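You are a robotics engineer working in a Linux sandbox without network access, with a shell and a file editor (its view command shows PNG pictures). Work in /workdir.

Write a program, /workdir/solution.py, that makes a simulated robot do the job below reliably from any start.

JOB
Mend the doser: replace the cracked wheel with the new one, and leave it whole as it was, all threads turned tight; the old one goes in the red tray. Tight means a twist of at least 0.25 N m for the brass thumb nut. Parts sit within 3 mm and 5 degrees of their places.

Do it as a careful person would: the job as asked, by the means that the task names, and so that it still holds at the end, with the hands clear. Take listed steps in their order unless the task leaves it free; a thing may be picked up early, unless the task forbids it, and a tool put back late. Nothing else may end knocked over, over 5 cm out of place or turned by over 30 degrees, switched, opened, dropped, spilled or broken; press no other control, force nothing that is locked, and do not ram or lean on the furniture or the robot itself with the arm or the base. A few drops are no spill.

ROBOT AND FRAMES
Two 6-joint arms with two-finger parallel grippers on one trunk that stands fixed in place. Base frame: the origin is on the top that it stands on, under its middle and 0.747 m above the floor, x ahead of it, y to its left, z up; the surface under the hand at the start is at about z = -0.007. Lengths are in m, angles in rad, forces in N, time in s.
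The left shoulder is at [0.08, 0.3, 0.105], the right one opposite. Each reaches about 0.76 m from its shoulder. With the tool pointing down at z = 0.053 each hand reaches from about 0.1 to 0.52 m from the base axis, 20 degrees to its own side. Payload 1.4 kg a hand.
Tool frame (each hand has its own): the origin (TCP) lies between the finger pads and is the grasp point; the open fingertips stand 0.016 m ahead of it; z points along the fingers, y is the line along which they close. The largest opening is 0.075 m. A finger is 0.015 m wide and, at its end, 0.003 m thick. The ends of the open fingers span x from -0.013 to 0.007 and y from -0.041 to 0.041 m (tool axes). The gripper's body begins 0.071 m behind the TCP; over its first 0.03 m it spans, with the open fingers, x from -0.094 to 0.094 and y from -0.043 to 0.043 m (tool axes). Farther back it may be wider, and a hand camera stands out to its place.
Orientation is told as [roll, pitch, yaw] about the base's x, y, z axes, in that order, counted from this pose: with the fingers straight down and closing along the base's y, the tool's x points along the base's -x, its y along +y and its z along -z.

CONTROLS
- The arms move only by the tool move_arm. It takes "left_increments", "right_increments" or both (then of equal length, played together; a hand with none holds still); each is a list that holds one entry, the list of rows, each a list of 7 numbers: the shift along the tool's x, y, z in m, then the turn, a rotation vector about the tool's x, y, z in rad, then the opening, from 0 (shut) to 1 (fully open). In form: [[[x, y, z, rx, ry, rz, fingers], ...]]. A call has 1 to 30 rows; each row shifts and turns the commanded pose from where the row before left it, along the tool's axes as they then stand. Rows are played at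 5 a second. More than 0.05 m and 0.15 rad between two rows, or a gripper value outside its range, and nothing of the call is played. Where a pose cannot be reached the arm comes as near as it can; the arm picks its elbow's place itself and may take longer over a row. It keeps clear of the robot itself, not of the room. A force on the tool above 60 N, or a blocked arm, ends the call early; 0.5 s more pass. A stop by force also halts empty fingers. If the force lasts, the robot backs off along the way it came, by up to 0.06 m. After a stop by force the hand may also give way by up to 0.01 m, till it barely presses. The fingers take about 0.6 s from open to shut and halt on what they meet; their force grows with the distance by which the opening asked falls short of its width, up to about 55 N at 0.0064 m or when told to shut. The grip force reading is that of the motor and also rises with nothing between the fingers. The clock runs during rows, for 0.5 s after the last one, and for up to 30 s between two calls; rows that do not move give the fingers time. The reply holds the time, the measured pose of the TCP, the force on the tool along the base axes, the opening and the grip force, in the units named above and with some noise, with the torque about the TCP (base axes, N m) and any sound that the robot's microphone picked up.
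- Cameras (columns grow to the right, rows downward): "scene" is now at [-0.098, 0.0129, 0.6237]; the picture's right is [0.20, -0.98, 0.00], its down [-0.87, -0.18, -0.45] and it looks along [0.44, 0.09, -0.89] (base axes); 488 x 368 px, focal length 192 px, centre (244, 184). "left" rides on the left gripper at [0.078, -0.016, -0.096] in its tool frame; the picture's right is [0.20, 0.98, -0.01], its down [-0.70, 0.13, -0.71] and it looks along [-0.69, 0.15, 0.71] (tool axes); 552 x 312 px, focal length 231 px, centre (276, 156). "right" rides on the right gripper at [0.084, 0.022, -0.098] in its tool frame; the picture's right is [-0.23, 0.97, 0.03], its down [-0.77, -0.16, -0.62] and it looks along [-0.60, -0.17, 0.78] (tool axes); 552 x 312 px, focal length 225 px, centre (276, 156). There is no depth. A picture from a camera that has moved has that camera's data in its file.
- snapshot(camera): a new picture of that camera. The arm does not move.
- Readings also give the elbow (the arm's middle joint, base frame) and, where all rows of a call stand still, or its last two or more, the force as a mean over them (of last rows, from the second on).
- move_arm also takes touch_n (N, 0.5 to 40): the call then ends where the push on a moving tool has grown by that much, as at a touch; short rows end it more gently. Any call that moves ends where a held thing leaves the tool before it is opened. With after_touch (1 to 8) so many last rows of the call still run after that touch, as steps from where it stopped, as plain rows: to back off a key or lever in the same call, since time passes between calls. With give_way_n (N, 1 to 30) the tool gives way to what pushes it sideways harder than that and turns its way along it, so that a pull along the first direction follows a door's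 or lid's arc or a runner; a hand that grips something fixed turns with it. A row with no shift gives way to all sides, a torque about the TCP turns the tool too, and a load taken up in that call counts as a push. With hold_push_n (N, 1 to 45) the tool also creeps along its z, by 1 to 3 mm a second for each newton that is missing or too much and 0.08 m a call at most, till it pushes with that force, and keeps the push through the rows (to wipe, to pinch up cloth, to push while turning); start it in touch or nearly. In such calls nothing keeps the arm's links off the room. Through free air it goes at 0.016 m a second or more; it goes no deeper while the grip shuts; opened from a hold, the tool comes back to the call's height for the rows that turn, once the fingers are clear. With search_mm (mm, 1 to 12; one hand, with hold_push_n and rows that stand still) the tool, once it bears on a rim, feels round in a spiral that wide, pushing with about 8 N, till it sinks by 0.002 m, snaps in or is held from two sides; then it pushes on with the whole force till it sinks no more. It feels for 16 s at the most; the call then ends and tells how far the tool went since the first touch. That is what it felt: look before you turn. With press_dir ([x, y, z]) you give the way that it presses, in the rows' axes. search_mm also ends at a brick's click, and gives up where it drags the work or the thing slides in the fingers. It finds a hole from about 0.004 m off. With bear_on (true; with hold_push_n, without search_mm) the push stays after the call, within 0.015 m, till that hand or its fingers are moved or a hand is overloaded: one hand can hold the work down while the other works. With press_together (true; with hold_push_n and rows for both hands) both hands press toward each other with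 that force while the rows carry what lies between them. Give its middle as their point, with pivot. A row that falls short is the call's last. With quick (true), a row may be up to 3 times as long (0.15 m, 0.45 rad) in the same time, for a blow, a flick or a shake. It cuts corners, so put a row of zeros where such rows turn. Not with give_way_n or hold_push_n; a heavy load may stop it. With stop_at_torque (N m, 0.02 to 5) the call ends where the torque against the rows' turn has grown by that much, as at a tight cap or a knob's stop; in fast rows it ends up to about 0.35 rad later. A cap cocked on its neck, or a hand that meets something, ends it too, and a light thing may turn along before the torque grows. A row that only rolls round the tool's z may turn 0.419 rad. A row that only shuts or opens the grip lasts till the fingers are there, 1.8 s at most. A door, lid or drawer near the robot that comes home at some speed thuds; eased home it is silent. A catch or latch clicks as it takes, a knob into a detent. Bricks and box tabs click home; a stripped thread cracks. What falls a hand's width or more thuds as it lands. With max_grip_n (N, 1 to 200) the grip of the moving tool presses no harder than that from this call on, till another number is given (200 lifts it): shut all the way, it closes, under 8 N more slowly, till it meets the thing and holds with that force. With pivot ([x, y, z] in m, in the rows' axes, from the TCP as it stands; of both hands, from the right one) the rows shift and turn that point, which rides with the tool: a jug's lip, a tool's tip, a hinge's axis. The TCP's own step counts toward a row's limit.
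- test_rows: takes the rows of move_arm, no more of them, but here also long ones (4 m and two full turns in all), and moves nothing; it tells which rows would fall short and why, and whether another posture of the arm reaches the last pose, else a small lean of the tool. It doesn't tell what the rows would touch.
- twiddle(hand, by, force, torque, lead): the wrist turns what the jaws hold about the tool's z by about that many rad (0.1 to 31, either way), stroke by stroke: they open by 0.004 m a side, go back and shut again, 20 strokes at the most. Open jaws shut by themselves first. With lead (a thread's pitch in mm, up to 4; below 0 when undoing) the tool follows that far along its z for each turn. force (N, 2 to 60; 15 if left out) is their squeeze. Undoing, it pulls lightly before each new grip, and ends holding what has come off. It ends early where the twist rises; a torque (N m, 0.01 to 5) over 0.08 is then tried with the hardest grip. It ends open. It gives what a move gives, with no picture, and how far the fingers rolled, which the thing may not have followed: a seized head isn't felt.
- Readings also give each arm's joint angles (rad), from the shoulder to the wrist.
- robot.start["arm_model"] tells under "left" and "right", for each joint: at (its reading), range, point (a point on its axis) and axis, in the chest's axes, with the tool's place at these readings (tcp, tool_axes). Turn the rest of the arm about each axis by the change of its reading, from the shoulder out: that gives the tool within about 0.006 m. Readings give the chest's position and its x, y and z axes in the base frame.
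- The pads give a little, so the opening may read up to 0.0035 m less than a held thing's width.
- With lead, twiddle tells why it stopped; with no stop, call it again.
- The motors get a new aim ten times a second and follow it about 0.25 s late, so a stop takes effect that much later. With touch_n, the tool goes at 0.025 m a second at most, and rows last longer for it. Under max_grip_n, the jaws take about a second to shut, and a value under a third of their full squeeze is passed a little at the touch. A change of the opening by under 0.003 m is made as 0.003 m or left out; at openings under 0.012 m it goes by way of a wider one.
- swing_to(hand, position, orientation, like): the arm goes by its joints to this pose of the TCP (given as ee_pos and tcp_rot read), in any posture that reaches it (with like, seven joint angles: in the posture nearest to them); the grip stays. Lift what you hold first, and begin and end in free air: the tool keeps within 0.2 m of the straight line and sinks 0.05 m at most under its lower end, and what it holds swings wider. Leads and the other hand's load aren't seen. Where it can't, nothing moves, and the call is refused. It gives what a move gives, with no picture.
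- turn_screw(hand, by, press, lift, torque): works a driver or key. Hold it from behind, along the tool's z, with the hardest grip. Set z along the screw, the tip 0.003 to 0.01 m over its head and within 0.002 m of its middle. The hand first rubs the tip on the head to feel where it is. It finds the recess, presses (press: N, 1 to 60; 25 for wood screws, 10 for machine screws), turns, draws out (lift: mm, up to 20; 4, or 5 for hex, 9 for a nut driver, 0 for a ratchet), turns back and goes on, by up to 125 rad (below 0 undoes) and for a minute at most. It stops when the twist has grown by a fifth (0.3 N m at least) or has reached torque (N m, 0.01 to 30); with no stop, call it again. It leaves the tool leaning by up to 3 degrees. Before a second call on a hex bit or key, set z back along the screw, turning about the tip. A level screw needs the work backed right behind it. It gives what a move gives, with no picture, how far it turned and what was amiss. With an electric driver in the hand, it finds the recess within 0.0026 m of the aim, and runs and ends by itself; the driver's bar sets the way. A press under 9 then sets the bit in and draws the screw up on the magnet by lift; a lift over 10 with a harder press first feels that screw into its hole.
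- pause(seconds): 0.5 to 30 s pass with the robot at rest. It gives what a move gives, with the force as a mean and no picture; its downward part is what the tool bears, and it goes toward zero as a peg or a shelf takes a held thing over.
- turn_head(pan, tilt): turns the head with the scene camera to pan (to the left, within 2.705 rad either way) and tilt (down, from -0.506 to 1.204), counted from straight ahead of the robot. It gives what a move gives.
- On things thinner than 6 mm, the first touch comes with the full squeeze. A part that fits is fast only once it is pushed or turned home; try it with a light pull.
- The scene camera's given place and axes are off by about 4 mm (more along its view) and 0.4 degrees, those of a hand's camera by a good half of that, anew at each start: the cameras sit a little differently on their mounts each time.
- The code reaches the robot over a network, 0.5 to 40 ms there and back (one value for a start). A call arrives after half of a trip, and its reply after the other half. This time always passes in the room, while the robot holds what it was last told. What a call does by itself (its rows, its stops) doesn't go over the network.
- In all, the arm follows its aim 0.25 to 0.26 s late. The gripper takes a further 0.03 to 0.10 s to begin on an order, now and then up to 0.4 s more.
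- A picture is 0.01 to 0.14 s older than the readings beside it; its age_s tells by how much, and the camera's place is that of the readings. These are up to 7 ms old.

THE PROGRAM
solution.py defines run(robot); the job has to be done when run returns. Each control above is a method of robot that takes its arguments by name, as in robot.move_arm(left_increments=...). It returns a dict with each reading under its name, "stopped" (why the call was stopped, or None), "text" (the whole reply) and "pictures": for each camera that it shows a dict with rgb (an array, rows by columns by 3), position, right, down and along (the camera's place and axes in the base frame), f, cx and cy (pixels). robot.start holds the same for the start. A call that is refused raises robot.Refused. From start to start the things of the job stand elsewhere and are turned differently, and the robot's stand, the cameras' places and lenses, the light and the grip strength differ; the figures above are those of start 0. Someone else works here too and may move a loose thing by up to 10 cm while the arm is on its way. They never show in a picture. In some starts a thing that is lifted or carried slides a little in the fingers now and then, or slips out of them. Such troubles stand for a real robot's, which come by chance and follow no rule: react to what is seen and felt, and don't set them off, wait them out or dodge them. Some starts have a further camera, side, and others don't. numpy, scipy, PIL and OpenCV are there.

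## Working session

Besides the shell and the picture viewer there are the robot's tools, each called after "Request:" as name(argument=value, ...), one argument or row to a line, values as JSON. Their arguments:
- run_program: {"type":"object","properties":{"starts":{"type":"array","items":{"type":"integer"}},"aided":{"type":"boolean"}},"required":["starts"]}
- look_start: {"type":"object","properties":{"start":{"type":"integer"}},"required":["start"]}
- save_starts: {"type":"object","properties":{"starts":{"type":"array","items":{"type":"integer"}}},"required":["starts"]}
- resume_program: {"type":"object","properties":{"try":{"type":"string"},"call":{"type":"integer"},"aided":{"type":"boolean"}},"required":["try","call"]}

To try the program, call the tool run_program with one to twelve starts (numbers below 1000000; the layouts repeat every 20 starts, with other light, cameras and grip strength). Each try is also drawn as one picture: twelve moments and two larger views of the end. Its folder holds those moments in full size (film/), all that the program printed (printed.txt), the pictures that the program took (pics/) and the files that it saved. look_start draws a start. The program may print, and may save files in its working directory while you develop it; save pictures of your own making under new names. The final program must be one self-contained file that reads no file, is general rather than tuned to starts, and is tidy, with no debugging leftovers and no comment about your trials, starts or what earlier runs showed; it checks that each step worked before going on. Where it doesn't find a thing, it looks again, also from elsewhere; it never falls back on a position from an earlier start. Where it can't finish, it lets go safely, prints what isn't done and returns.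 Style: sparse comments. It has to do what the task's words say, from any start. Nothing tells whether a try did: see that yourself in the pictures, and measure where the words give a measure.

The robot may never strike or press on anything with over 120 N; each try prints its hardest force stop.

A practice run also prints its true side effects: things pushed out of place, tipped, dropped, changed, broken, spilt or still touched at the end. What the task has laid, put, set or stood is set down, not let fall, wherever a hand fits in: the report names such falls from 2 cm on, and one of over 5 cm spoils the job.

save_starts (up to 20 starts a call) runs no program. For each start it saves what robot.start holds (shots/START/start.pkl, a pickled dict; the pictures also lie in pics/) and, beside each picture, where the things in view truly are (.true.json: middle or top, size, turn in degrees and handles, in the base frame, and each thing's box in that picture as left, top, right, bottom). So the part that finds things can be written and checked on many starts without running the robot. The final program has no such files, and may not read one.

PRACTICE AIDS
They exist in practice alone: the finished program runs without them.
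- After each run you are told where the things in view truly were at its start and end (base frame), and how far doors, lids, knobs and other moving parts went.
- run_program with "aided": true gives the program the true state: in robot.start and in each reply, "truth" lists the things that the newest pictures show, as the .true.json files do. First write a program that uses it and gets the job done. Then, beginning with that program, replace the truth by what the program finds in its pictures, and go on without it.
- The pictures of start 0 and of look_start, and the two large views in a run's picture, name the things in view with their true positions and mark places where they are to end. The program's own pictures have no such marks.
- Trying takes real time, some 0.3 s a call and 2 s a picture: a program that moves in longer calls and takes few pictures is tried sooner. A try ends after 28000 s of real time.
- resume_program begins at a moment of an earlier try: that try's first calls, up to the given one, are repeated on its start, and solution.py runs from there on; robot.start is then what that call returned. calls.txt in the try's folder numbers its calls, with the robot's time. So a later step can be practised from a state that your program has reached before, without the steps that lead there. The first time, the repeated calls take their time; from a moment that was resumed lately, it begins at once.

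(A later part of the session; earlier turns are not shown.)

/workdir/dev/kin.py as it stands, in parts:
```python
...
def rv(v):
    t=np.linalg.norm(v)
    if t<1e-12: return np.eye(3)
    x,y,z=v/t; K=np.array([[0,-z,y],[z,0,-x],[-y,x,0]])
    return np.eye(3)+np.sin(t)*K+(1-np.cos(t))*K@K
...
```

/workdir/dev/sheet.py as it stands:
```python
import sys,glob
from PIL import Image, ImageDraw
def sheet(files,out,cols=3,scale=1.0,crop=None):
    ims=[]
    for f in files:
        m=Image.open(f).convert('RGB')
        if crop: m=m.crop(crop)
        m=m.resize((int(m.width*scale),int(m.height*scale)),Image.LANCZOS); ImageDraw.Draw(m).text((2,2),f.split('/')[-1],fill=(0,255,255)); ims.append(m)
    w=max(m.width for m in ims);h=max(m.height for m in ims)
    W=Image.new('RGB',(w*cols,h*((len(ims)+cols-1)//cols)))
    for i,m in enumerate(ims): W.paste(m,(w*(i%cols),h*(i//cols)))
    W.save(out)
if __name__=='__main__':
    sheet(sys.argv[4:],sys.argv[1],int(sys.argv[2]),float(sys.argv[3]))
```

Request:
run_program(
  starts=[11],
  aided=true,
)

```text
start 11: the program ran to its end; ended at 57 s after 80 calls; force stops 0; side effects: none; picture: runs/004_start11/film.png
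truly, at the start (base frame, m): new wheel middle [0.3, -0.279, 0.01], turned 91.0 degrees; doser cover middle [0.313, -0.068, 0.092], turned -85.0 degrees; brass thumb nut middle [0.306, 0.012, 0.077], turned -85.0 degrees; brass thumb nut middle [0.319, -0.148, 0.077], turned -85.0 degrees; black doser knob middle [0.313, -0.068, 0.099], turned -85.0 degrees; cracked wheel middle [0.313, -0.068, 0.068], turned -85.0 degrees; red tray top [0.264, 0.181, -0.003], turned -81.0 degrees; red tray middle [0.264, 0.181, 0.006], turned -81.0 degrees; leaflet middle [0.598, -0.022, 0.132], turned -94.0 degrees
truly, at the end (base frame, m): new wheel middle [0.3, -0.279, 0.01], turned 91.0 degrees; doser cover middle [0.313, -0.068, 0.092], turned -85.0 degrees; brass thumb nut middle [0.306, 0.012, 0.077], turned -85.0 degrees; brass thumb nut middle [0.319, -0.148, 0.077], turned -85.0 degrees; black doser knob middle [0.313, -0.068, 0.099], turned -85.0 degrees; cracked wheel middle [0.313, -0.068, 0.068], turned -85.0 degrees; red tray top [0.264, 0.181, -0.003], turned -81.0 degrees; red tray middle [0.264, 0.181, 0.006], turned -81.0 degrees; leaflet middle [0.598, -0.022, 0.132], turned -94.0 degrees
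 [-0.28  1.99  0.11] dq [ -8.  51. -40.  26.   0. -10.] None [4.7, -0.4, 1.8] 0.075 43.7
go [ 0.302 -0.264  0.116] err [ 5.  -1.5 -2. ] [-0.3   2.22  0.11] dq [ -7.  51. -41.  26.   0. -10.] None [4.9, -0.1, 2.0] 0.075 44.4
go [ 0.3   -0.264  0.116] err [ 6.1 -1.5 -1.2] [-0.28  1.99  0.11] dq [ -8.  54. -47.  27.   0.  -9.] None [4.9, -1.0, 1.0] 0.075 45.2
go [ 0.3   -0.266  0.116] err [ 4.8  0.  -1.6] [-0.29  2.1   0.05] dq [ -1.  51. -41.  27.   0.  -4.] None [3.8, 0.3, 0.7] 0.075 45.9
go [ 0.3   -0.268  0.116] err [ 4.8  1.4 -1.6] [-0.29  2.1  -0.06] dq [  2.  52. -42.  27.   0.   3.] None [2.9, 0.8, -0.1] 0.075 46.6
go [ 0.3   -0.27   0.116] err [ 5.1  2.4 -1.4] [-0.29  2.1   0.05] dq [  8.  53. -43.  27.   0.   5.] None [2.6, 2.0, 1.8] 0.075 47.4
go [ 0.3   -0.272  0.116] err [ 4.6  2.1 -1.6] [-0.29  2.1   0.05] dq [  6.  51. -41.  27.   0.   5.] None [3.2, 1.5, 0.9] 0.075 48.1
go [ 0.3   -0.274  0.116] err [ 4.5  1.8 -1.7] [-0.3   2.16  0.05] dq [  6.  51. -42.  29.   2.   5.] None [1.8, 1.7, -1.4] 0.075 48.8
go [ 0.3   -0.276  0.116] err [ 4.9  1.9 -0.9] [-0.27  1.87  0.05] dq [  6.  48. -43.  27.   2.   5.] None [3.3, 0.5, 2.0] 0.075 49.6
go [ 0.3   -0.278  0.116] err [ 4.7  1.4 -0.9] [-0.28  1.99  0.05] dq [  4.  49. -44.  27.   2.   3.] None [3.8, 1.5, 1.3] 0.075 50.3
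go [ 0.3   -0.28   0.116] err [ 4.9  2.  -1. ] [-0.28  1.99  0.05] dq [  6.  50. -42.  27.   2.   5.] None [4.0, 1.0, 1.1] 0.075 51.0
go [ 0.3   -0.28   0.114] err [ 3.1  1.2 -1. ] [-0.31  2.39 -0.  ] dq [  4.  49. -41.  33.   2.   3.] None [4.6, 1.1, 1.6] 0.075 51.8
go [ 0.3   -0.28   0.112] err [ 3.3  0.9 -0.5] [-0.31  2.27  0.05] dq [  3.  49. -41.  33.   2.   3.] None [2.3, 1.0, 0.3] 0.075 52.5
go [ 0.3  -0.28  0.11] err [ 3.   0.7 -0.4] [-0.31  2.27  0.05] dq [  3.  48. -44.  35.   2.   2.] None [2.0, 0.9, 1.5] 0.075 53.2
go [ 0.3   -0.28   0.108] err [ 2.4  0.7 -0.7] [-0.32  2.39  0.05] dq [  3.  48. -41.  35.   2.   2.] None [2.8, 0.1, 1.3] 0.075 54.0
go [ 0.3   -0.28   0.106] err [ 2.7  0.8 -0.4] [-0.31  2.27  0.05] dq [  3.  47. -41.  34.   2.   2.] None [5.5, 1.5, 2.4] 0.075 54.7
go [ 0.3   -0.28   0.104] err [ 2.   0.8 -1.7] [-0.32  2.39  0.05] dq [  3.  46. -36.  30.   2.   2.] None [4.1, -0.1, 1.4] 0.075 55.4
go [ 0.3   -0.28   0.102] err [ 3.   0.9 -1. ] [-0.3   2.16  0.05] dq [  3.  45. -40.  31.   2.   2.] None [3.1, 1.1, 1.8] 0.075 56.1
go [ 0.3  -0.28  0.1 ] err [ 3.   0.9 -0.5] [-0.29  2.1   0.05] dq [  3.  45. -40.  31.   2.   2.] None [5.4, 1.4, 3.3] 0.075 56.9
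```

```bash
cd /workdir; head -46 runs/004_start11/printed.txt; python3 dev/sheet.py pics/s.png 3 1.2 $(ls runs/004_start11/pics/*_right.png | sed -n '3,4p;5,7p;9p;12p;14p;16p')
```

```text
go [ 0.36 -0.2   0.2 ] err [ 1.3  0.3 -2.9] [0.11 0.88 0.02] dq [-4. 14. -5.  4. -7. -2.] None [2.5, -1.1, 1.9] 0.075 1.5
go [ 0.38 -0.07  0.2 ] err [ 0.5 -3.5 -0.2] [-0.4  -0.04 -0.03] dq [-7. -5.  7.  1.  4. -6.] None [-7.7, -5.9, -6.9] 0.075 3.1
go [0.42 0.   0.2 ] err [-0.4 -6.  -1.9] [-0.74  0.16 -0.42] dq [ -6. -11.  16.   2.   9.  -3.] None [-7.7, -6.4, -5.9] 0.075 4.3
go [ 0.31 -0.07  0.2 ] err [ 3.6  3.6 -2.1] [ 0.51  0.   -0.37] dq [ -1.  13.  -7. -11.  -5.   5.] None [7.2, 4.9, 5.1] 0.075 6.1
go [ 0.31  -0.07   0.145] err [-1.  -1.   2.1] [ 0.36 -0.22 -0.32] dq [ -1. -14.  10.  -4.  -2.   3.] None [-6.4, -6.2, -5.1] 0.075 7.2
go [ 0.31  -0.07   0.145] err [-0.6  2.3 -2.5] [-0.29  0.75  0.66] dq [  5.  18. -13.   9.  -4.  -4.] None [7.5, 7.1, 4.3] 0.075 9.2
go [ 0.32  -0.148  0.145] err [-0.4  0.5 -1.9] [-0.3   0.56 -0.16] dq [1. 9. 0. 3. 0. 4.] None [6.9, 4.2, 3.6] 0.075 10.4
go [ 0.32  -0.148  0.115] err [-0.5 -0.1 -2.9] [-0.3   0.45 -0.16] dq [ 1.  7.  4. -1.  0.  4.] None [5.1, 2.7, 2.7] 0.075 11.2
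go [ 0.3   -0.28   0.115] err [1.1 2.  0.6] [-0.42  0.2  -0.18] dq [10.  8. -9.  5.  7. 12.] None [6.6, -0.6, 2.5] 0.075 12.7
go [ 0.3  -0.28  0.06] err [1.4 1.5 4.1] [-0.21 -0.94 -0.18] dq [  8. -15.  -4.   2.   5.  10.] None [0.6, 0.2, 2.3] 0.075 13.7
go [ 0.3  -0.28  0.03] err [1.5 1.6 1.7] [-0.23 -0.71 -0.18] dq [ 8. -9.  1. -3.  5. 10.] None [0.9, 0.5, 3.2] 0.075 14.5
go [ 0.3  -0.28  0.06] err [-1.1  1.8 -6.6] [-0.36  0.89 -0.06] dq [ 10.  18.  10. -14.   5.  10.] None [1.3, -0.6, -3.3] 0.075 15.2
go [ 0.33 -0.28  0.04] err [ 0.  -0.1  1.6] [-0.21 -0.59  0.08] dq [  1. -11.   5.  -4.   5.   2.] None [-7.8, -0.4, -0.9] 0.075 16.8
go [ 0.27 -0.28  0.06] err [ 2.4 -3.   0. ] [-0.31  0.26 -0.28] dq [ -9.  12. -10.   3.   5.  -5.] None [5.9, -1.1, 1.4] 0.075 18.4
go [ 0.27 -0.28  0.04] err [ 0.6 -0.8  2.7] [-0.28  1.99 -0.17] dq [ -2.  38. -39.  36.   2.   0.] None [2.6, -1.4, 2.6] 0.075 19.9
go [ 0.3  -0.28  0.1 ] err [-0.1  0.9 -1.7] [-0.12  1.37  0.22] dq [  4.  23. -14.  13.   0.   0.] None [-5.5, 0.3, -1.9] 0.075 21.7
go [ 0.302 -0.28   0.1  ] err [ 0.   0.7 -1.1] [-0.12  1.37  0.22] dq [  4.  22. -14.  15.   0.   1.] None [-4.3, 0.5, -2.3] 0.075 22.5
go [ 0.304 -0.28   0.1  ] err [-0.2  1.  -0.7] [-0.11  1.31  0.22] dq [  4.  22. -15.  18.   0.   1.] None [-5.8, 0.3, -2.8] 0.075 23.2
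go [ 0.306 -0.28   0.1  ] err [ 0.5  1.1 -0.1] [-0.11  1.31  0.22] dq [  5.  22. -19.  19.   0.   2.] None [-3.9, 0.7, -1.0] 0.075 23.9
go [ 0.308 -0.28   0.1  ] err [-0.1  1.2  0.3] [-0.11  1.31  0.22] dq [  5.  21. -20.  22.   0.   2.] None [-3.6, -0.6, -1.3] 0.075 24.7
go [ 0.31 -0.28  0.1 ] err [0.  0.8 0.3] [-0.26  1.7   0.05] dq [  4.  28. -27.  29.   2.   3.] None [-6.6, -1.0, -3.4] 0.075 25.4
go [ 0.312 -0.28   0.1  ] err [-0.4  0.2  0. ] [-0.27  1.82 -0.06] dq [  2.  27. -24.  28.   2.   1.] None [-4.0, 1.2, -3.7] 0.075 26.1
go [ 0.314 -0.28   0.1  ] err [-0.5  0.5 -0.1] [-0.27  1.82  0.05] dq [  3.  27. -23.  28.   2.   2.] None [-5.2, 1.3, -2.4] 0.075 26.9
go [ 0.316 -0.28   0.1  ] err [-0.1  0.6 -0.4] [-0.27  1.82  0.05] dq [  3.  29. -24.  26.   2.   3.] None [-3.8, -0.6, -0.9] 0.075 27.6
go [ 0.316 -0.278  0.1  ] err [ 0.2 -0.6 -0.4] [-0.26  1.76  0.17] dq [  1.  28. -23.  26.   2.  -2.] None [-3.6, -0.9, -2.3] 0.075 28.3
go [ 0.316 -0.276  0.1  ] err [ 0.  -1.8 -0.3] [-0.26  1.76  0.17] dq [ -5.  27. -22.  26.   2.  -7.] None [-3.9, -0.8, -1.8] 0.075 29.1
go [ 0.316 -0.274  0.1  ] err [-0.5 -2.3 -0.4] [-0.26  1.76  0.17] dq [ -5.  27. -21.  26.   2.  -8.] None [-3.5, -1.6, -0.9] 0.075 29.8
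go [ 0.316 -0.272  0.1  ] err [-0.5 -2.7 -0.6] [-0.26  1.76  0.17] dq [ -9.  26. -20.  26.   2. -12.] None [-2.7, -1.0, -2.1] 0.075 30.5
go [ 0.316 -0.27   0.1  ] err [ 0.3 -3.  -0.9] [-0.26  1.76  0.17] dq [ -9.  29. -23.  26.   0. -12.] None [-1.1, -1.9, 0.1] 0.075 31.3
go [ 0.316 -0.268  0.1  ] err [ 0.  -3.9 -0.7] [-0.26  1.76  0.17] dq [-12.  28. -22.  26.   0. -14.] None [-4.3, -0.7, -1.9] 0.075 32.0
go [ 0.316 -0.266  0.1  ] err [ 0.9 -3.2 -1. ] [-0.26  1.76  0.17] dq [-10.  30. -26.  26.   0. -12.] None [-1.5, -1.1, -1.0] 0.075 32.7
go [ 0.316 -0.264  0.1  ] err [ 0.9 -3.7 -0.9] [-0.26  1.76  0.17] dq [-11.  31. -24.  25.   0. -13.] None [-3.3, -1.4, -1.1] 0.075 33.5
go [ 0.316 -0.264  0.102] err [ 1.7 -3.8 -1.6] [-0.25  1.65  0.17] dq [-12.  32. -24.  23.   0. -13.] None [-6.1, -1.9, -2.8] 0.075 34.2
go [ 0.316 -0.264  0.104] err [ 1.3 -2.4 -1.7] [-0.27  1.82  0.17] dq [ -7.  33. -24.  24.   0. -10.] None [-3.4, -1.2, -1.5] 0.075 34.9
go [ 0.316 -0.264  0.106] err [ 1.8 -2.5  0.1] [-0.26  1.76  0.05] dq [ -9.  33. -31.  30.   0. -10.] None [-3.4, 0.1, -4.2] 0.075 35.6
go [ 0.316 -0.264  0.108] err [ 2.5 -2.1 -0.9] [-0.26  1.7   0.11] dq [ -7.  34. -31.  25.   0. -10.] None [-3.8, -0.9, -1.9] 0.075 36.4
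go [ 0.316 -0.264  0.11 ] err [ 2.2 -3.3 -1.5] [-0.26  1.76 -0.06] dq [-11.  35. -27.  24.   0. -10.] None [-1.1, 0.9, -1.8] 0.075 37.1
go [ 0.316 -0.264  0.112] err [ 1.1 -2.3 -1.2] [-0.28  1.99  0.17] dq [ -7.  35. -29.  27.   0. -10.] None [-3.6, -2.0, -2.4] 0.075 37.9
go [ 0.316 -0.264  0.114] err [ 2.  -2.3 -1.4] [-0.26  1.76  0.11] dq [ -7.  35. -28.  24.   0. -10.] None [-0.5, -0.3, -0.9] 0.075 38.6
go [ 0.316 -0.264  0.116] err [ 2.  -2.3 -2.1] [-0.27  1.87  0.11] dq [ -7.  36. -28.  23.   0. -10.] None [-3.2, -0.5, -1.7] 0.075 39.3
go [ 0.314 -0.264  0.116] err [ 4.1 -2.3 -2.1] [-0.26  1.76  0.11] dq [ -8.  43. -34.  24.   0. -11.] None [0.5, -0.7, -0.2] 0.075 40.0
go [ 0.312 -0.264  0.116] err [ 6.  -2.  -2.1] [-0.26  1.76  0.05] dq [ -9.  51. -43.  25.   0. -10.] None [2.4, -0.1, 0.8] 0.075 40.8
go [ 0.31  -0.264  0.116] err [ 5.6 -1.6 -2.5] [-0.23  1.99  0.11] dq [ -8.  53. -42.  24.   0.  -9.] None [4.0, 0.3, 1.9] 0.075 41.5
go [ 0.308 -0.264  0.116] err [ 6.3 -1.8 -2. ] [-0.27  1.87  0.17] dq [ -8.  54. -45.  26.   0. -10.] None [4.2, -0.1, 0.7] 0.075 42.2
go [ 0.306 -0.264  0.116] err [ 5.7 -1.9 -2.2] [-0.28  1.99  0.11] dq [ -9.  54. -42.  25.   0.  -9.] None [4.6, -0.1, 0.6] 0.075 43.0
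go [ 0.304 -0.264  0.116] err [ 4.8 -1.7 -2. ] [-0.28  1.99  0.11] dq [ -8.  51. -40.  26.   0. -10.] None [4.7, -0.4, 1.8] 0.075 43.7
```

View /workdir/pics/s.png

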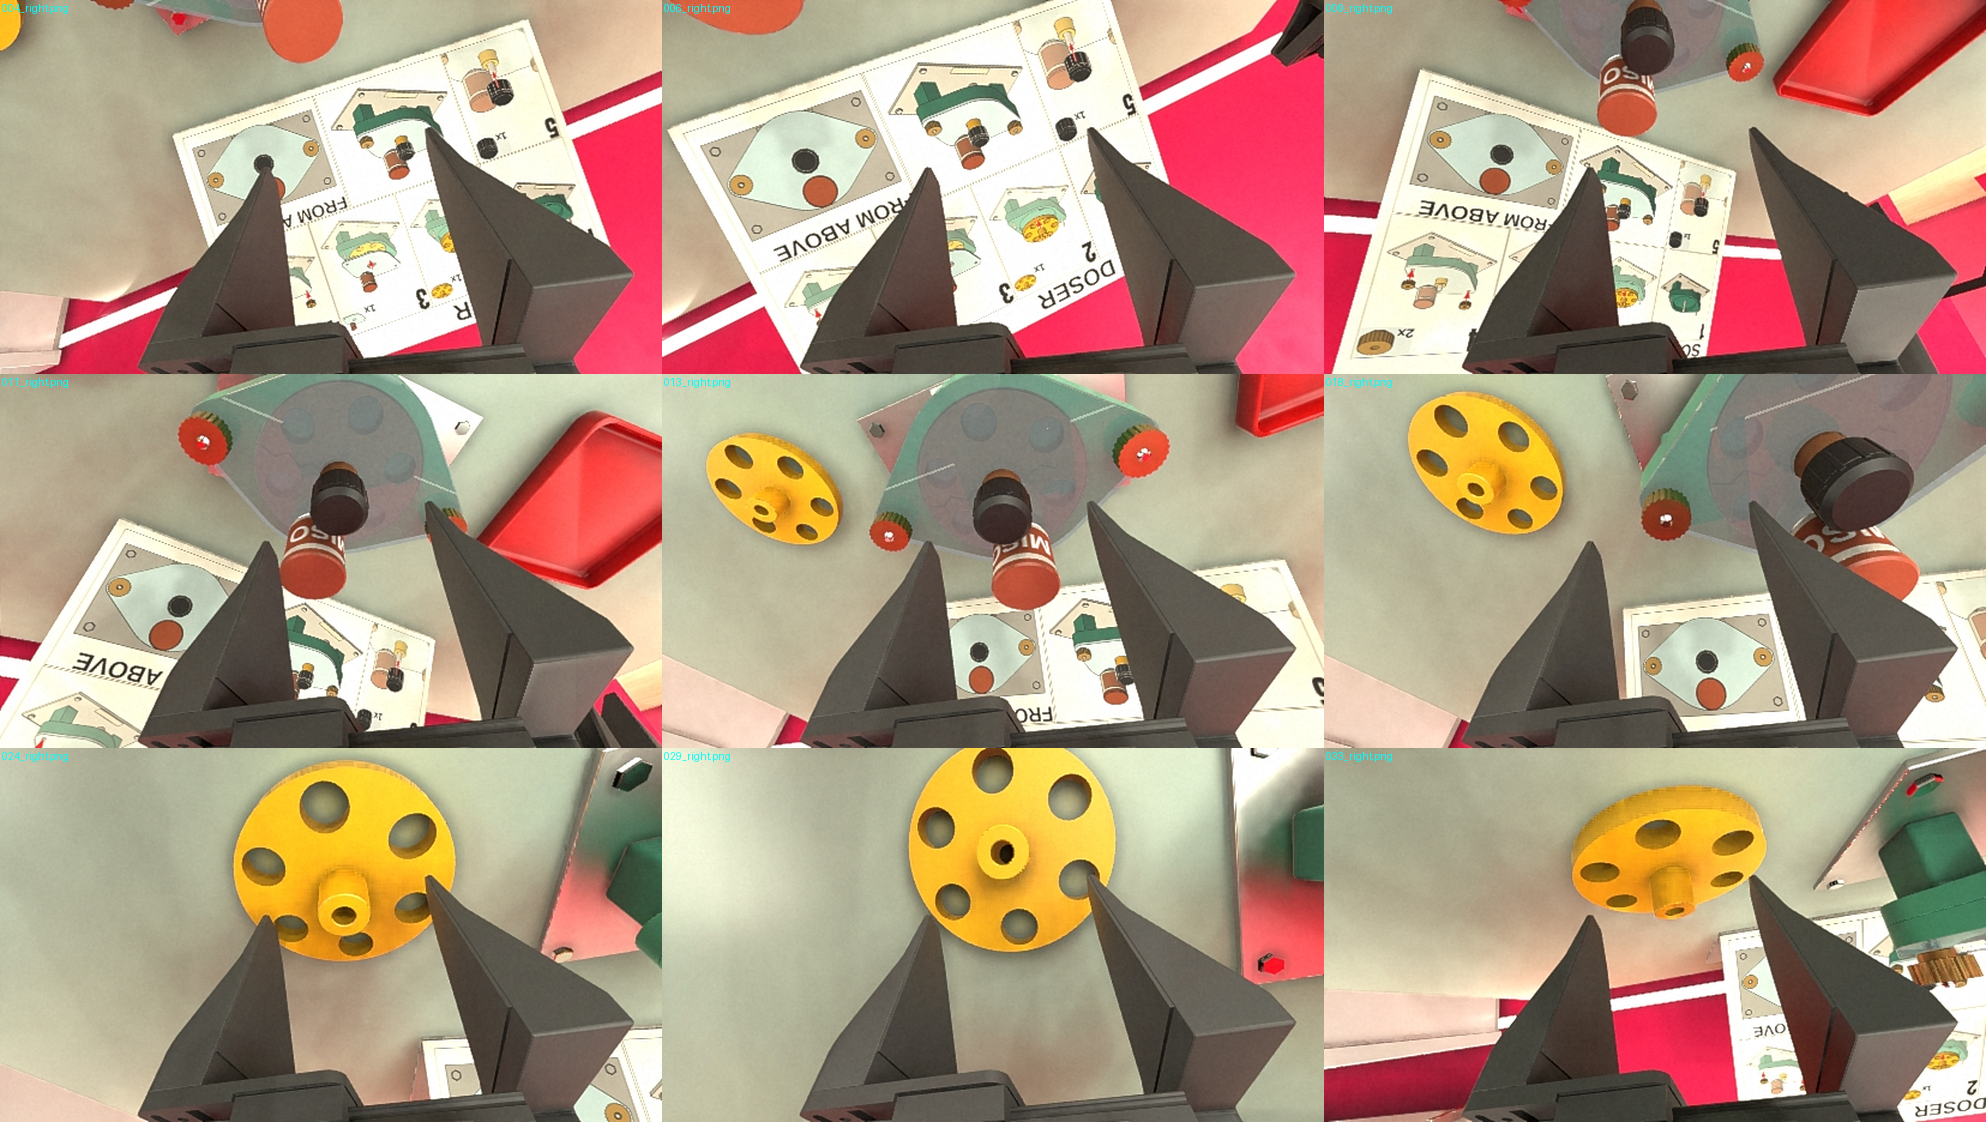

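```bash
cd /workdir; python3 -c "
from PIL import Image
d='runs/004_start11/pics/'
W=Image.new('RGB',(1500,1000))
for k,(f,c) in enumerate([(d+'029_right.png',(250,55,320,125)),(d+'024_right.png',(250,95,325,170)),(d+'013_right.png',(365,25,440,100)),('shots/1/pics/000_left.png',(95,100,195,200)),(d+'033_right.png',(432,100,552,220)),(d+'008_right.png',(220,190,340,310))]):
    m=Image.open(f).crop(c).resize((500,500),Image.BICUBIC)
    if k>2:m=m.rotate(180)
    W.paste(m,(500*(k%3),500*(k//3)))
W.save('pics/z.png')
"
```

```text
Traceback (most recent call last):
  File "<string>", line 6, in <module>
    m=Image.open(f).crop(c).resize((500,500),Image.BICUBIC)
      ~~~~~~~~~~^^^
FileNotFoundError: [Errno 2] No such file or directory: 'runs/004_start11/pics/008_right.png'
```

View /workdir/pics/z.png

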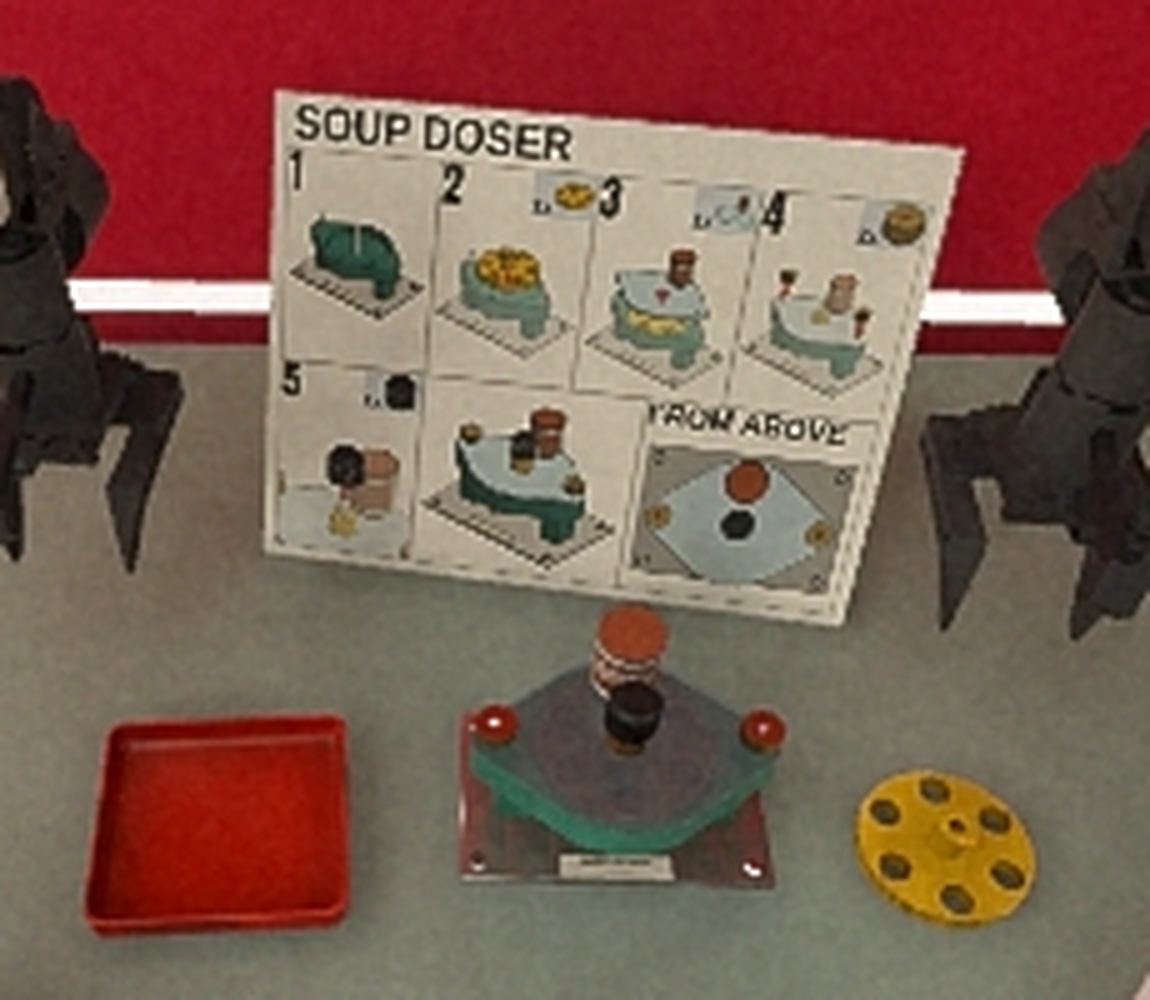

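View /workdir/runs/004_start11/film.png

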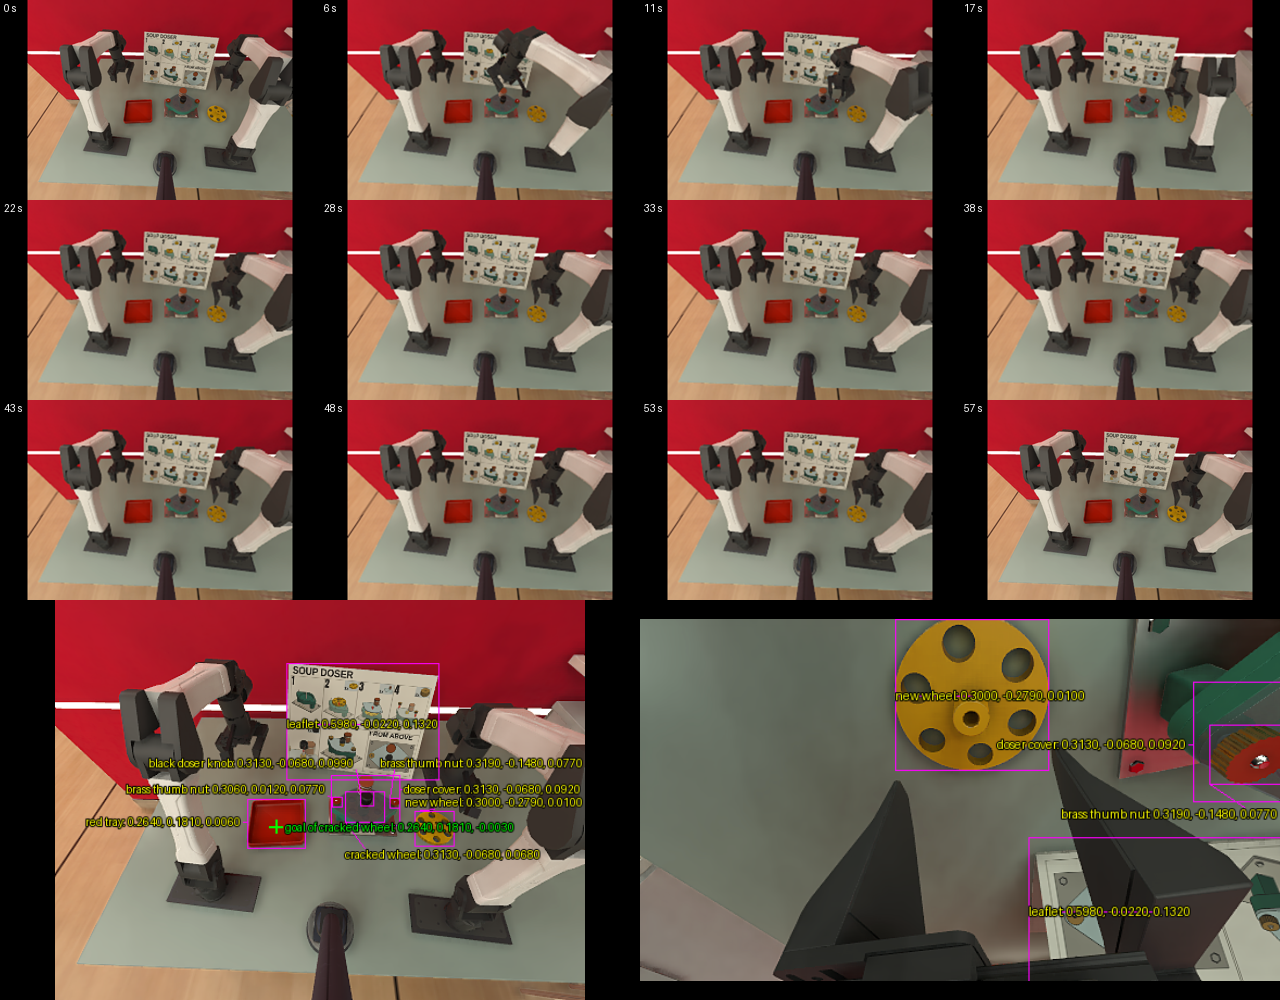

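```bash
cd /workdir; python3 -c "
from PIL import Image
d='runs/004_start11/pics/'
W=Image.new('RGB',(1200,800))
for k,(f,c) in enumerate([(d+'029_right.png',(250,55,320,125)),(d+'024_right.png',(250,95,325,170)),(d+'013_right.png',(365,25,440,100)),('shots/1/pics/000_left.png',(95,100,195,200)),(d+'033_right.png',(432,100,552,220)),(d+'009_right.png',(220,190,340,310))]):
    m=Image.open(f).crop(c).resize((400,400),Image.BICUBIC)
    if k>2:m=m.rotate(180)
    W.paste(m,(400*(k%3),400*(k//3)))
W.save('pics/z2.png')
"
```

```text
(no output)
```

View /workdir/pics/z2.png

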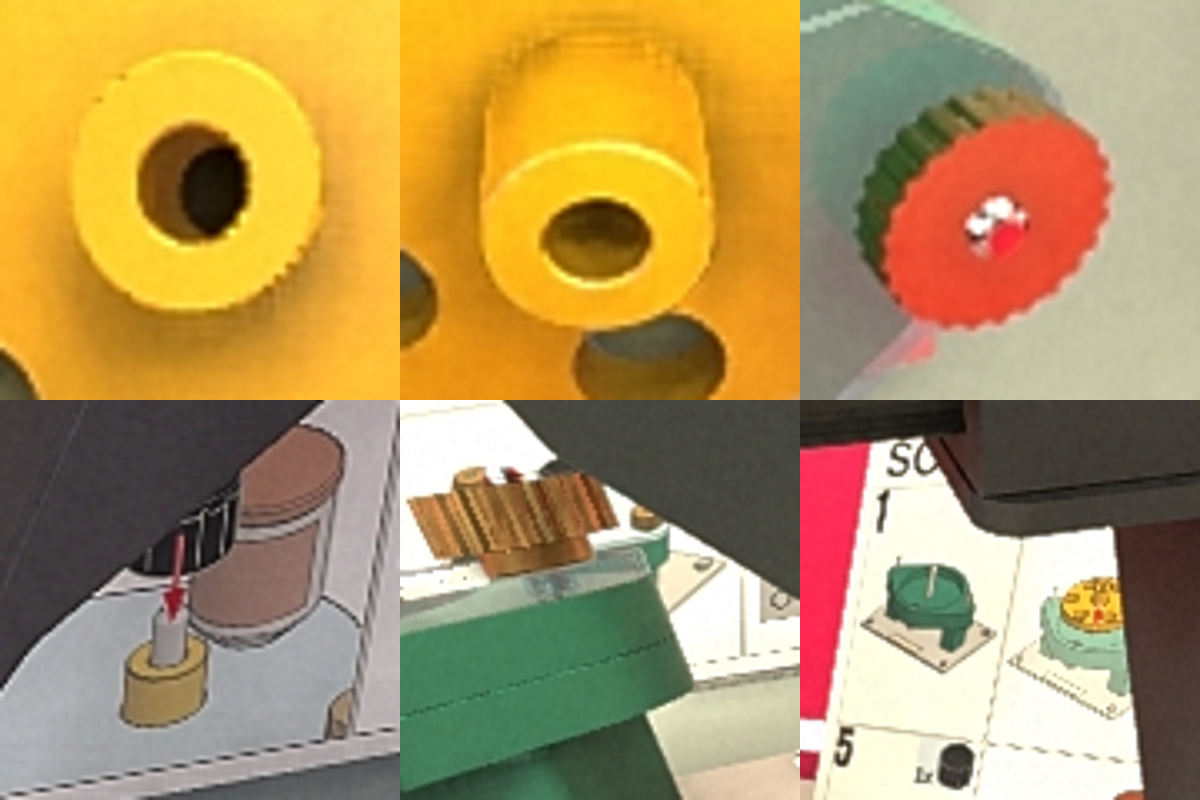

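```bash
cd /workdir; cat > dev/vis0.py <<'E'
from kin import *
import cv2
from scipy.optimize import least_squares
from scipy.ndimage import map_coordinates
class Cam:
    def __init__(s,pic):
        s.rgb=pic['rgb']; s.t=np.array(pic['position']); s.R=Rot.from_matrix(np.array([pic['right'],pic['down'],pic['along']]).T).as_matrix()
        s.f=pic['f']; s.c=np.array([pic['cx'],pic['cy']])-0.5
        s.img=cv2.GaussianBlur(s.rgb.astype(np.float32),(0,0),0.7)
    def moved(s,x,about=None):
        c=object.__new__(Cam); c.__dict__.update(s.__dict__)
        D=rv(x[3:6]); o=s.t if about is None else about
        c.R=D@s.R; c.t=D@(s.t-o)+o+x[:3]; return c
    def proj(s,P):
        Q=(P-s.t)@s.R; return Q[...,:2]/Q[...,2:]*s.f+s.c
    def ray(s,uv):
        uv=np.asarray(uv,float); return np.concatenate([(uv-s.c)/s.f,np.ones(uv.shape[:-1]+(1,))],-1)@s.R.T
    def onz(s,uv,z):
        d=s.ray(uv); return s.t+d*((z-s.t[2])/d[...,2:])
def ring(c,r,n):
    a=np.arange(n)*2*np.pi/n; u=np.c_[np.cos(a),np.sin(a),0*a]
    return np.array(c)+r*u, np.c_[-u[:,1],u[:,0],0*a]
def sides(c,r,z0,z1,eye,n):
    d=eye[:2]-c[:2]; L=np.linalg.norm(d); a=np.arctan2(d[1],d[0]); b=np.arccos(min(r/L,1))
    z=np.linspace(z0,z1,n+2)[1:-1]
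    P=np.vstack([np.c_[np.full(n,c[0]+r*np.cos(a+k*b)),np.full(n,c[1]+r*np.sin(a+k*b)),z] for k in(-1,1)])
    return P,np.tile([0,0,1.],(2*n,1))
def hidden(P,eye,solids):
    h=np.zeros(len(P),bool); D=eye-P
    for c,r,z0,z1 in solids:
        ta=np.clip((z0+2e-4-P[:,2])/D[:,2],0,1); tb=np.clip((z1-2e-4-P[:,2])/D[:,2],0,1)
        o=P[:,:2]-c[:2]; t=np.clip(-(o*D[:,:2]).sum(1)/(D[:,:2]**2).sum(1),ta,tb)
        h|=(tb>ta)&(np.linalg.norm(o+t[:,None]*D[:,:2],axis=1)<r-2e-4)
    return h
def cat(L): return np.vstack([a for a,b in L]),np.vstack([b for a,b in L])
def search(cam,P,T,reach):
    uv=cam.proj(P); t=cam.proj(P+T*1e-4)-uv; t/=np.linalg.norm(t,axis=1)[:,None]+1e-12; n=np.c_[t[:,1],-t[:,0]]
    k=np.arange(-reach-1,reach+1.01,0.5)
    prof=0
    for o in(-1,0,1):
        g=(uv[:,None]+n[:,None]*k[None,:,None]+o*t[:,None]).astype(np.float32)
        prof=prof+cv2.remap(cam.img,g[...,0],g[...,1],cv2.INTER_CUBIC,borderMode=cv2.BORDER_REPLICATE)/3
    G=np.linalg.norm(prof[:,2:]-prof[:,:-2],axis=2); k=k[1:-1]
    pk=(G[:,1:-1]>=G[:,2:])&(G[:,1:-1]>G[:,:-2])
    sc=np.sqrt(G[:,1:-1])*pk*np.exp(-0.5*(k[1:-1]/reach)**2); j=sc.argmax(1)+1; i=np.arange(len(P))
    a,b,c=G[i,j-1],G[i,j],G[i,j+1]; off=k[j]+0.25*(a-c)/np.minimum(a-2*b+c,-1e-6)
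    H,W=cam.img.shape[:2]
    ok=(sc.max(1)>0)&(b>5)&(uv[:,0]>3)&(uv[:,0]<W-4)&(uv[:,1]>3)&(uv[:,1]<H-4)
    return uv+n*np.where(ok,off,0)[:,None],n,ok
def draw(cam,P,S=2,col=(0,255,255),im=None):
    if im is None: im=cv2.resize(cam.rgb,None,fx=S,fy=S,interpolation=cv2.INTER_CUBIC)
    for u in cam.proj(P):
        x,y=((u+0.5)*S).astype(int)
        if 0<=x<im.shape[1]-1 and 0<=y<im.shape[0]-1: im[y-1:y+1,x-1:x+1]=col
    return im
E
cat > dev/fitwheel.py <<'E'
from vis0 import *
from PIL import Image
L=pickle.load(open('../runs/004_start11/snaps.pkl','rb'))
C=np.array([0.3,-0.279,-0.007])
def wheel(g,eye):
    R,t,rh,h,rb,rr,ro,ph=g
    z=lambda v:C+[0,0,v]
    E=[ring(z(t),R,60),ring(z(0),R,60),ring(z(h),rh,24),ring(z(h),rb,12),sides(C,rh,C[2]+t,C[2]+h,eye,4)]
    E+=[ring(z(t)+rr*np.array([np.cos(ph+k*np.pi/3),np.sin(ph+k*np.pi/3),0]),ro,16) for k in range(6)]
    P,T=cat(E); return P,T,[(C,R,C[2],C[2]+t),(C,rh,C[2]+t,C[2]+h)]
idx=[5,6,7,8,9,10,11,12,13,14,15]
cams=[Cam(L[i]['pic']) for i in idx]; tcp=[np.array(L[i]['last']['right_ee_pos']) for i in idx]
g=np.array([0.0535,0.012,0.0105,0.034,0.0048,0.038,0.009,0.53]); X=np.zeros((len(idx),6))
for j,c in enumerate(cams):
    hsv=cv2.cvtColor(c.rgb,cv2.COLOR_RGB2HSV); m=((hsv[...,0]>15)&(hsv[...,0]<35)&(hsv[...,1]>170)).astype(np.uint8)
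    cn=max(cv2.findContours(m,cv2.RETR_EXTERNAL,cv2.CHAIN_APPROX_NONE)[0],key=len)[:,0]
    Q=c.onz(cn,0.0)[:,:2]; (x,y),r=cv2.minEnclosingCircle((Q*1000).astype(np.float32)); X[j,:2]=C[:2]-np.array([x,y])/1000
for it,reach in enumerate([12,10,8,6,5,4,3,3,2,2,2]):
    obs=[]
    for c,x,o in zip(cams,X,tcp):
        cc=c.moved(x,o); P,T,S=wheel(g,cc.t); uv,n,ok=search(cc,P,T,reach); ok&=~hidden(P,cc.t,S); obs.append((uv,n,ok))
    def res(v):
        gg=np.r_[0.0535,v[:7]]; r=[]
        for c,x,o,(uv,n,ok) in zip(cams,v[7:].reshape(-1,6),tcp,obs):
            cc=c.moved(x,o); P,_,_=wheel(gg,cc.t); r.append(((cc.proj(P)-uv)*n).sum(1)[ok]); r.append(x/[.01,.01,.01,.1,.1,.1])
        return np.concatenate(r)
    s=least_squares(res,np.r_[g[1:],X.ravel()],loss='cauchy',f_scale=reach/4,x_scale='jac',max_nfev=4)
    g[1:]=s.x[:7]; X=s.x[7:].reshape(-1,6)
print(g*1000,np.median(abs(s.fun)))
for i,x in zip(idx,X): print(i,(x[:3]*1000).round(1),np.degrees(x[3:]).round(2),L[i]['last']['right_joint angles'])
ims=[]
for j in (1,5,7,9):
    cc=cams[j].moved(X[j],tcp[j]); P,T,S=wheel(g,cc.t); im=draw(cc,P[~hidden(P,cc.t,S)],1.5); ims.append(draw(cams[j],P,1.5,(255,0,255),im))
Image.fromarray(np.vstack([np.hstack(ims[:2]),np.hstack(ims[2:])])).save('../pics/z.png')
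E
cd dev; time python3 fitwheel.py
```

```text
[ 53.5     11.4341   5.1208  32.9188   5.1338  42.1263  11.772  549.9106] 0.14853557218283175
5 [ 4.3 -0.9 -4.7] [-0.33 -1.63  0.67] [0.668, 0.422, 0.0, 1.244, 1.489, 1.567, 0.665]
6 [ 4.4 -1.3 -4. ] [-0.32 -1.45  0.71] [0.468, 0.276, 0.0, 1.442, 1.436, 1.571, 0.442]
7 [ 4.3 -1.3 -3.4] [-0.35 -1.6   0.49] [0.468, 0.269, 0.0, 1.571, 1.311, 1.571, 0.442]
8 [ 5.1 -1.7 -3.8] [-0.67 -1.35  0.71] [0.093, 0.058, 0.0, 1.805, 1.283, 1.578, 0.012]
9 [ 4.6 -1.7 -2.6] [-0.57 -1.41  0.6 ] [0.091, 0.068, 0.0, 1.995, 1.061, 1.576, 0.01]
10 [ 4.7 -1.6 -2.1] [-0.59 -1.52  0.55] [0.091, 0.113, 0.0, 2.084, 0.934, 1.576, 0.01]
11 [ 5.1 -2.1 -3.2] [-0.58 -1.53  0.58] [0.093, 0.101, 0.0, 2.009, 1.045, 1.576, 0.01]
12 [ 4.2 -1.5 -8.2] [-0.21 -1.86  1.28] [0.075, 0.668, 0.0, 1.463, 1.501, 1.576, 0.002]
13 [ 4.9 -2.8 -2.7] [-0.54 -1.5   0.5 ] [0.086, -0.017, 0.0, 2.105, 1.059, 1.576, -0.005]
14 [ 4.2 -2.7  1.9] [-0.91 -1.73  0.36] [0.093, -0.586, 0.0, 2.62, 0.543, 1.573, 0.0]
15 [ 5.2 -1.5 -3.7] [-0.5  -1.62  0.81] [0.087, 0.077, 0.0, 1.855, 1.232, 1.571, 0.0]
real	0m12.076s
user	0m15.270s
sys	0m0.156s
```

View /workdir/pics/z.png

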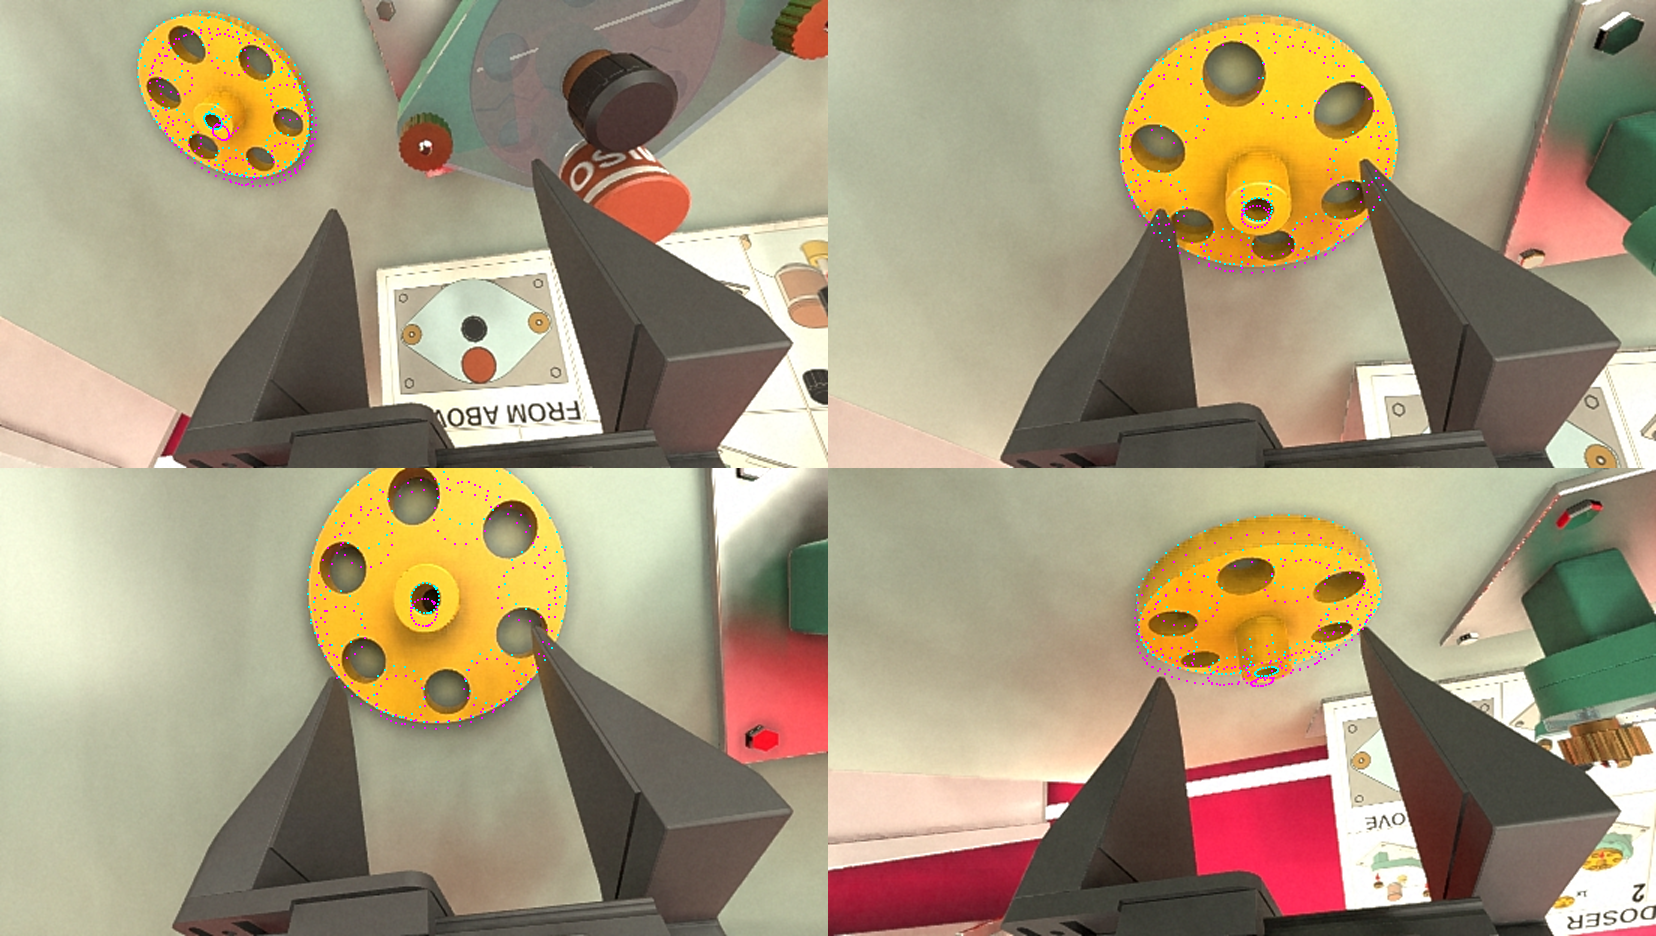

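```bash
cd /workdir/dev; sed -i 's/0.009,0.53\]/0.009,0.02]/; s/gg=np.r_\[0.0535,v\[:7\]\]; r=\[\]/gg=np.r_[0.0535,v[:7]]; r=[(v[:7]-g[1:])*(1e5 if it<5 else 1)]/' fitwheel.py; python3 fitwheel.py
```

```text
[53.5    11.4688 11.8462 32.7131  5.1402 39.5695 10.1085 22.9335] 0.09186303345298753
5 [ 3.3 -0.6 -5.4] [-0.47 -1.72  0.89] [0.668, 0.422, 0.0, 1.244, 1.489, 1.567, 0.665]
6 [ 4.4 -1.  -4.5] [-0.52 -1.56  0.61] [0.468, 0.276, 0.0, 1.442, 1.436, 1.571, 0.442]
7 [ 3.8 -1.1 -3.9] [-0.49 -1.65  0.66] [0.468, 0.269, 0.0, 1.571, 1.311, 1.571, 0.442]
8 [ 5.  -1.8 -3.6] [-0.59 -1.32  0.56] [0.093, 0.058, 0.0, 1.805, 1.283, 1.578, 0.012]
9 [ 4.5 -1.6 -2.6] [-0.63 -1.52  0.65] [0.091, 0.068, 0.0, 1.995, 1.061, 1.576, 0.01]
10 [ 4.7 -1.6 -2.3] [-0.59 -1.65  0.65] [0.091, 0.113, 0.0, 2.084, 0.934, 1.576, 0.01]
11 [ 5.  -2.1 -3.2] [-0.57 -1.64  0.61] [0.093, 0.101, 0.0, 2.009, 1.045, 1.576, 0.01]
12 [ 4.2 -1.7 -8.2] [-0.17 -1.79  1.01] [0.075, 0.668, 0.0, 1.463, 1.501, 1.576, 0.002]
13 [ 4.8 -2.8 -2.8] [-0.51 -1.6   0.44] [0.086, -0.017, 0.0, 2.105, 1.059, 1.576, -0.005]
14 [ 4.2 -2.6  1.9] [-0.84 -1.72 -0.02] [0.093, -0.586, 0.0, 2.62, 0.543, 1.573, 0.0]
15 [ 5.2 -1.3 -3.5] [-0.62 -1.6   0.78] [0.087, 0.077, 0.0, 1.855, 1.232, 1.571, 0.0]
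```

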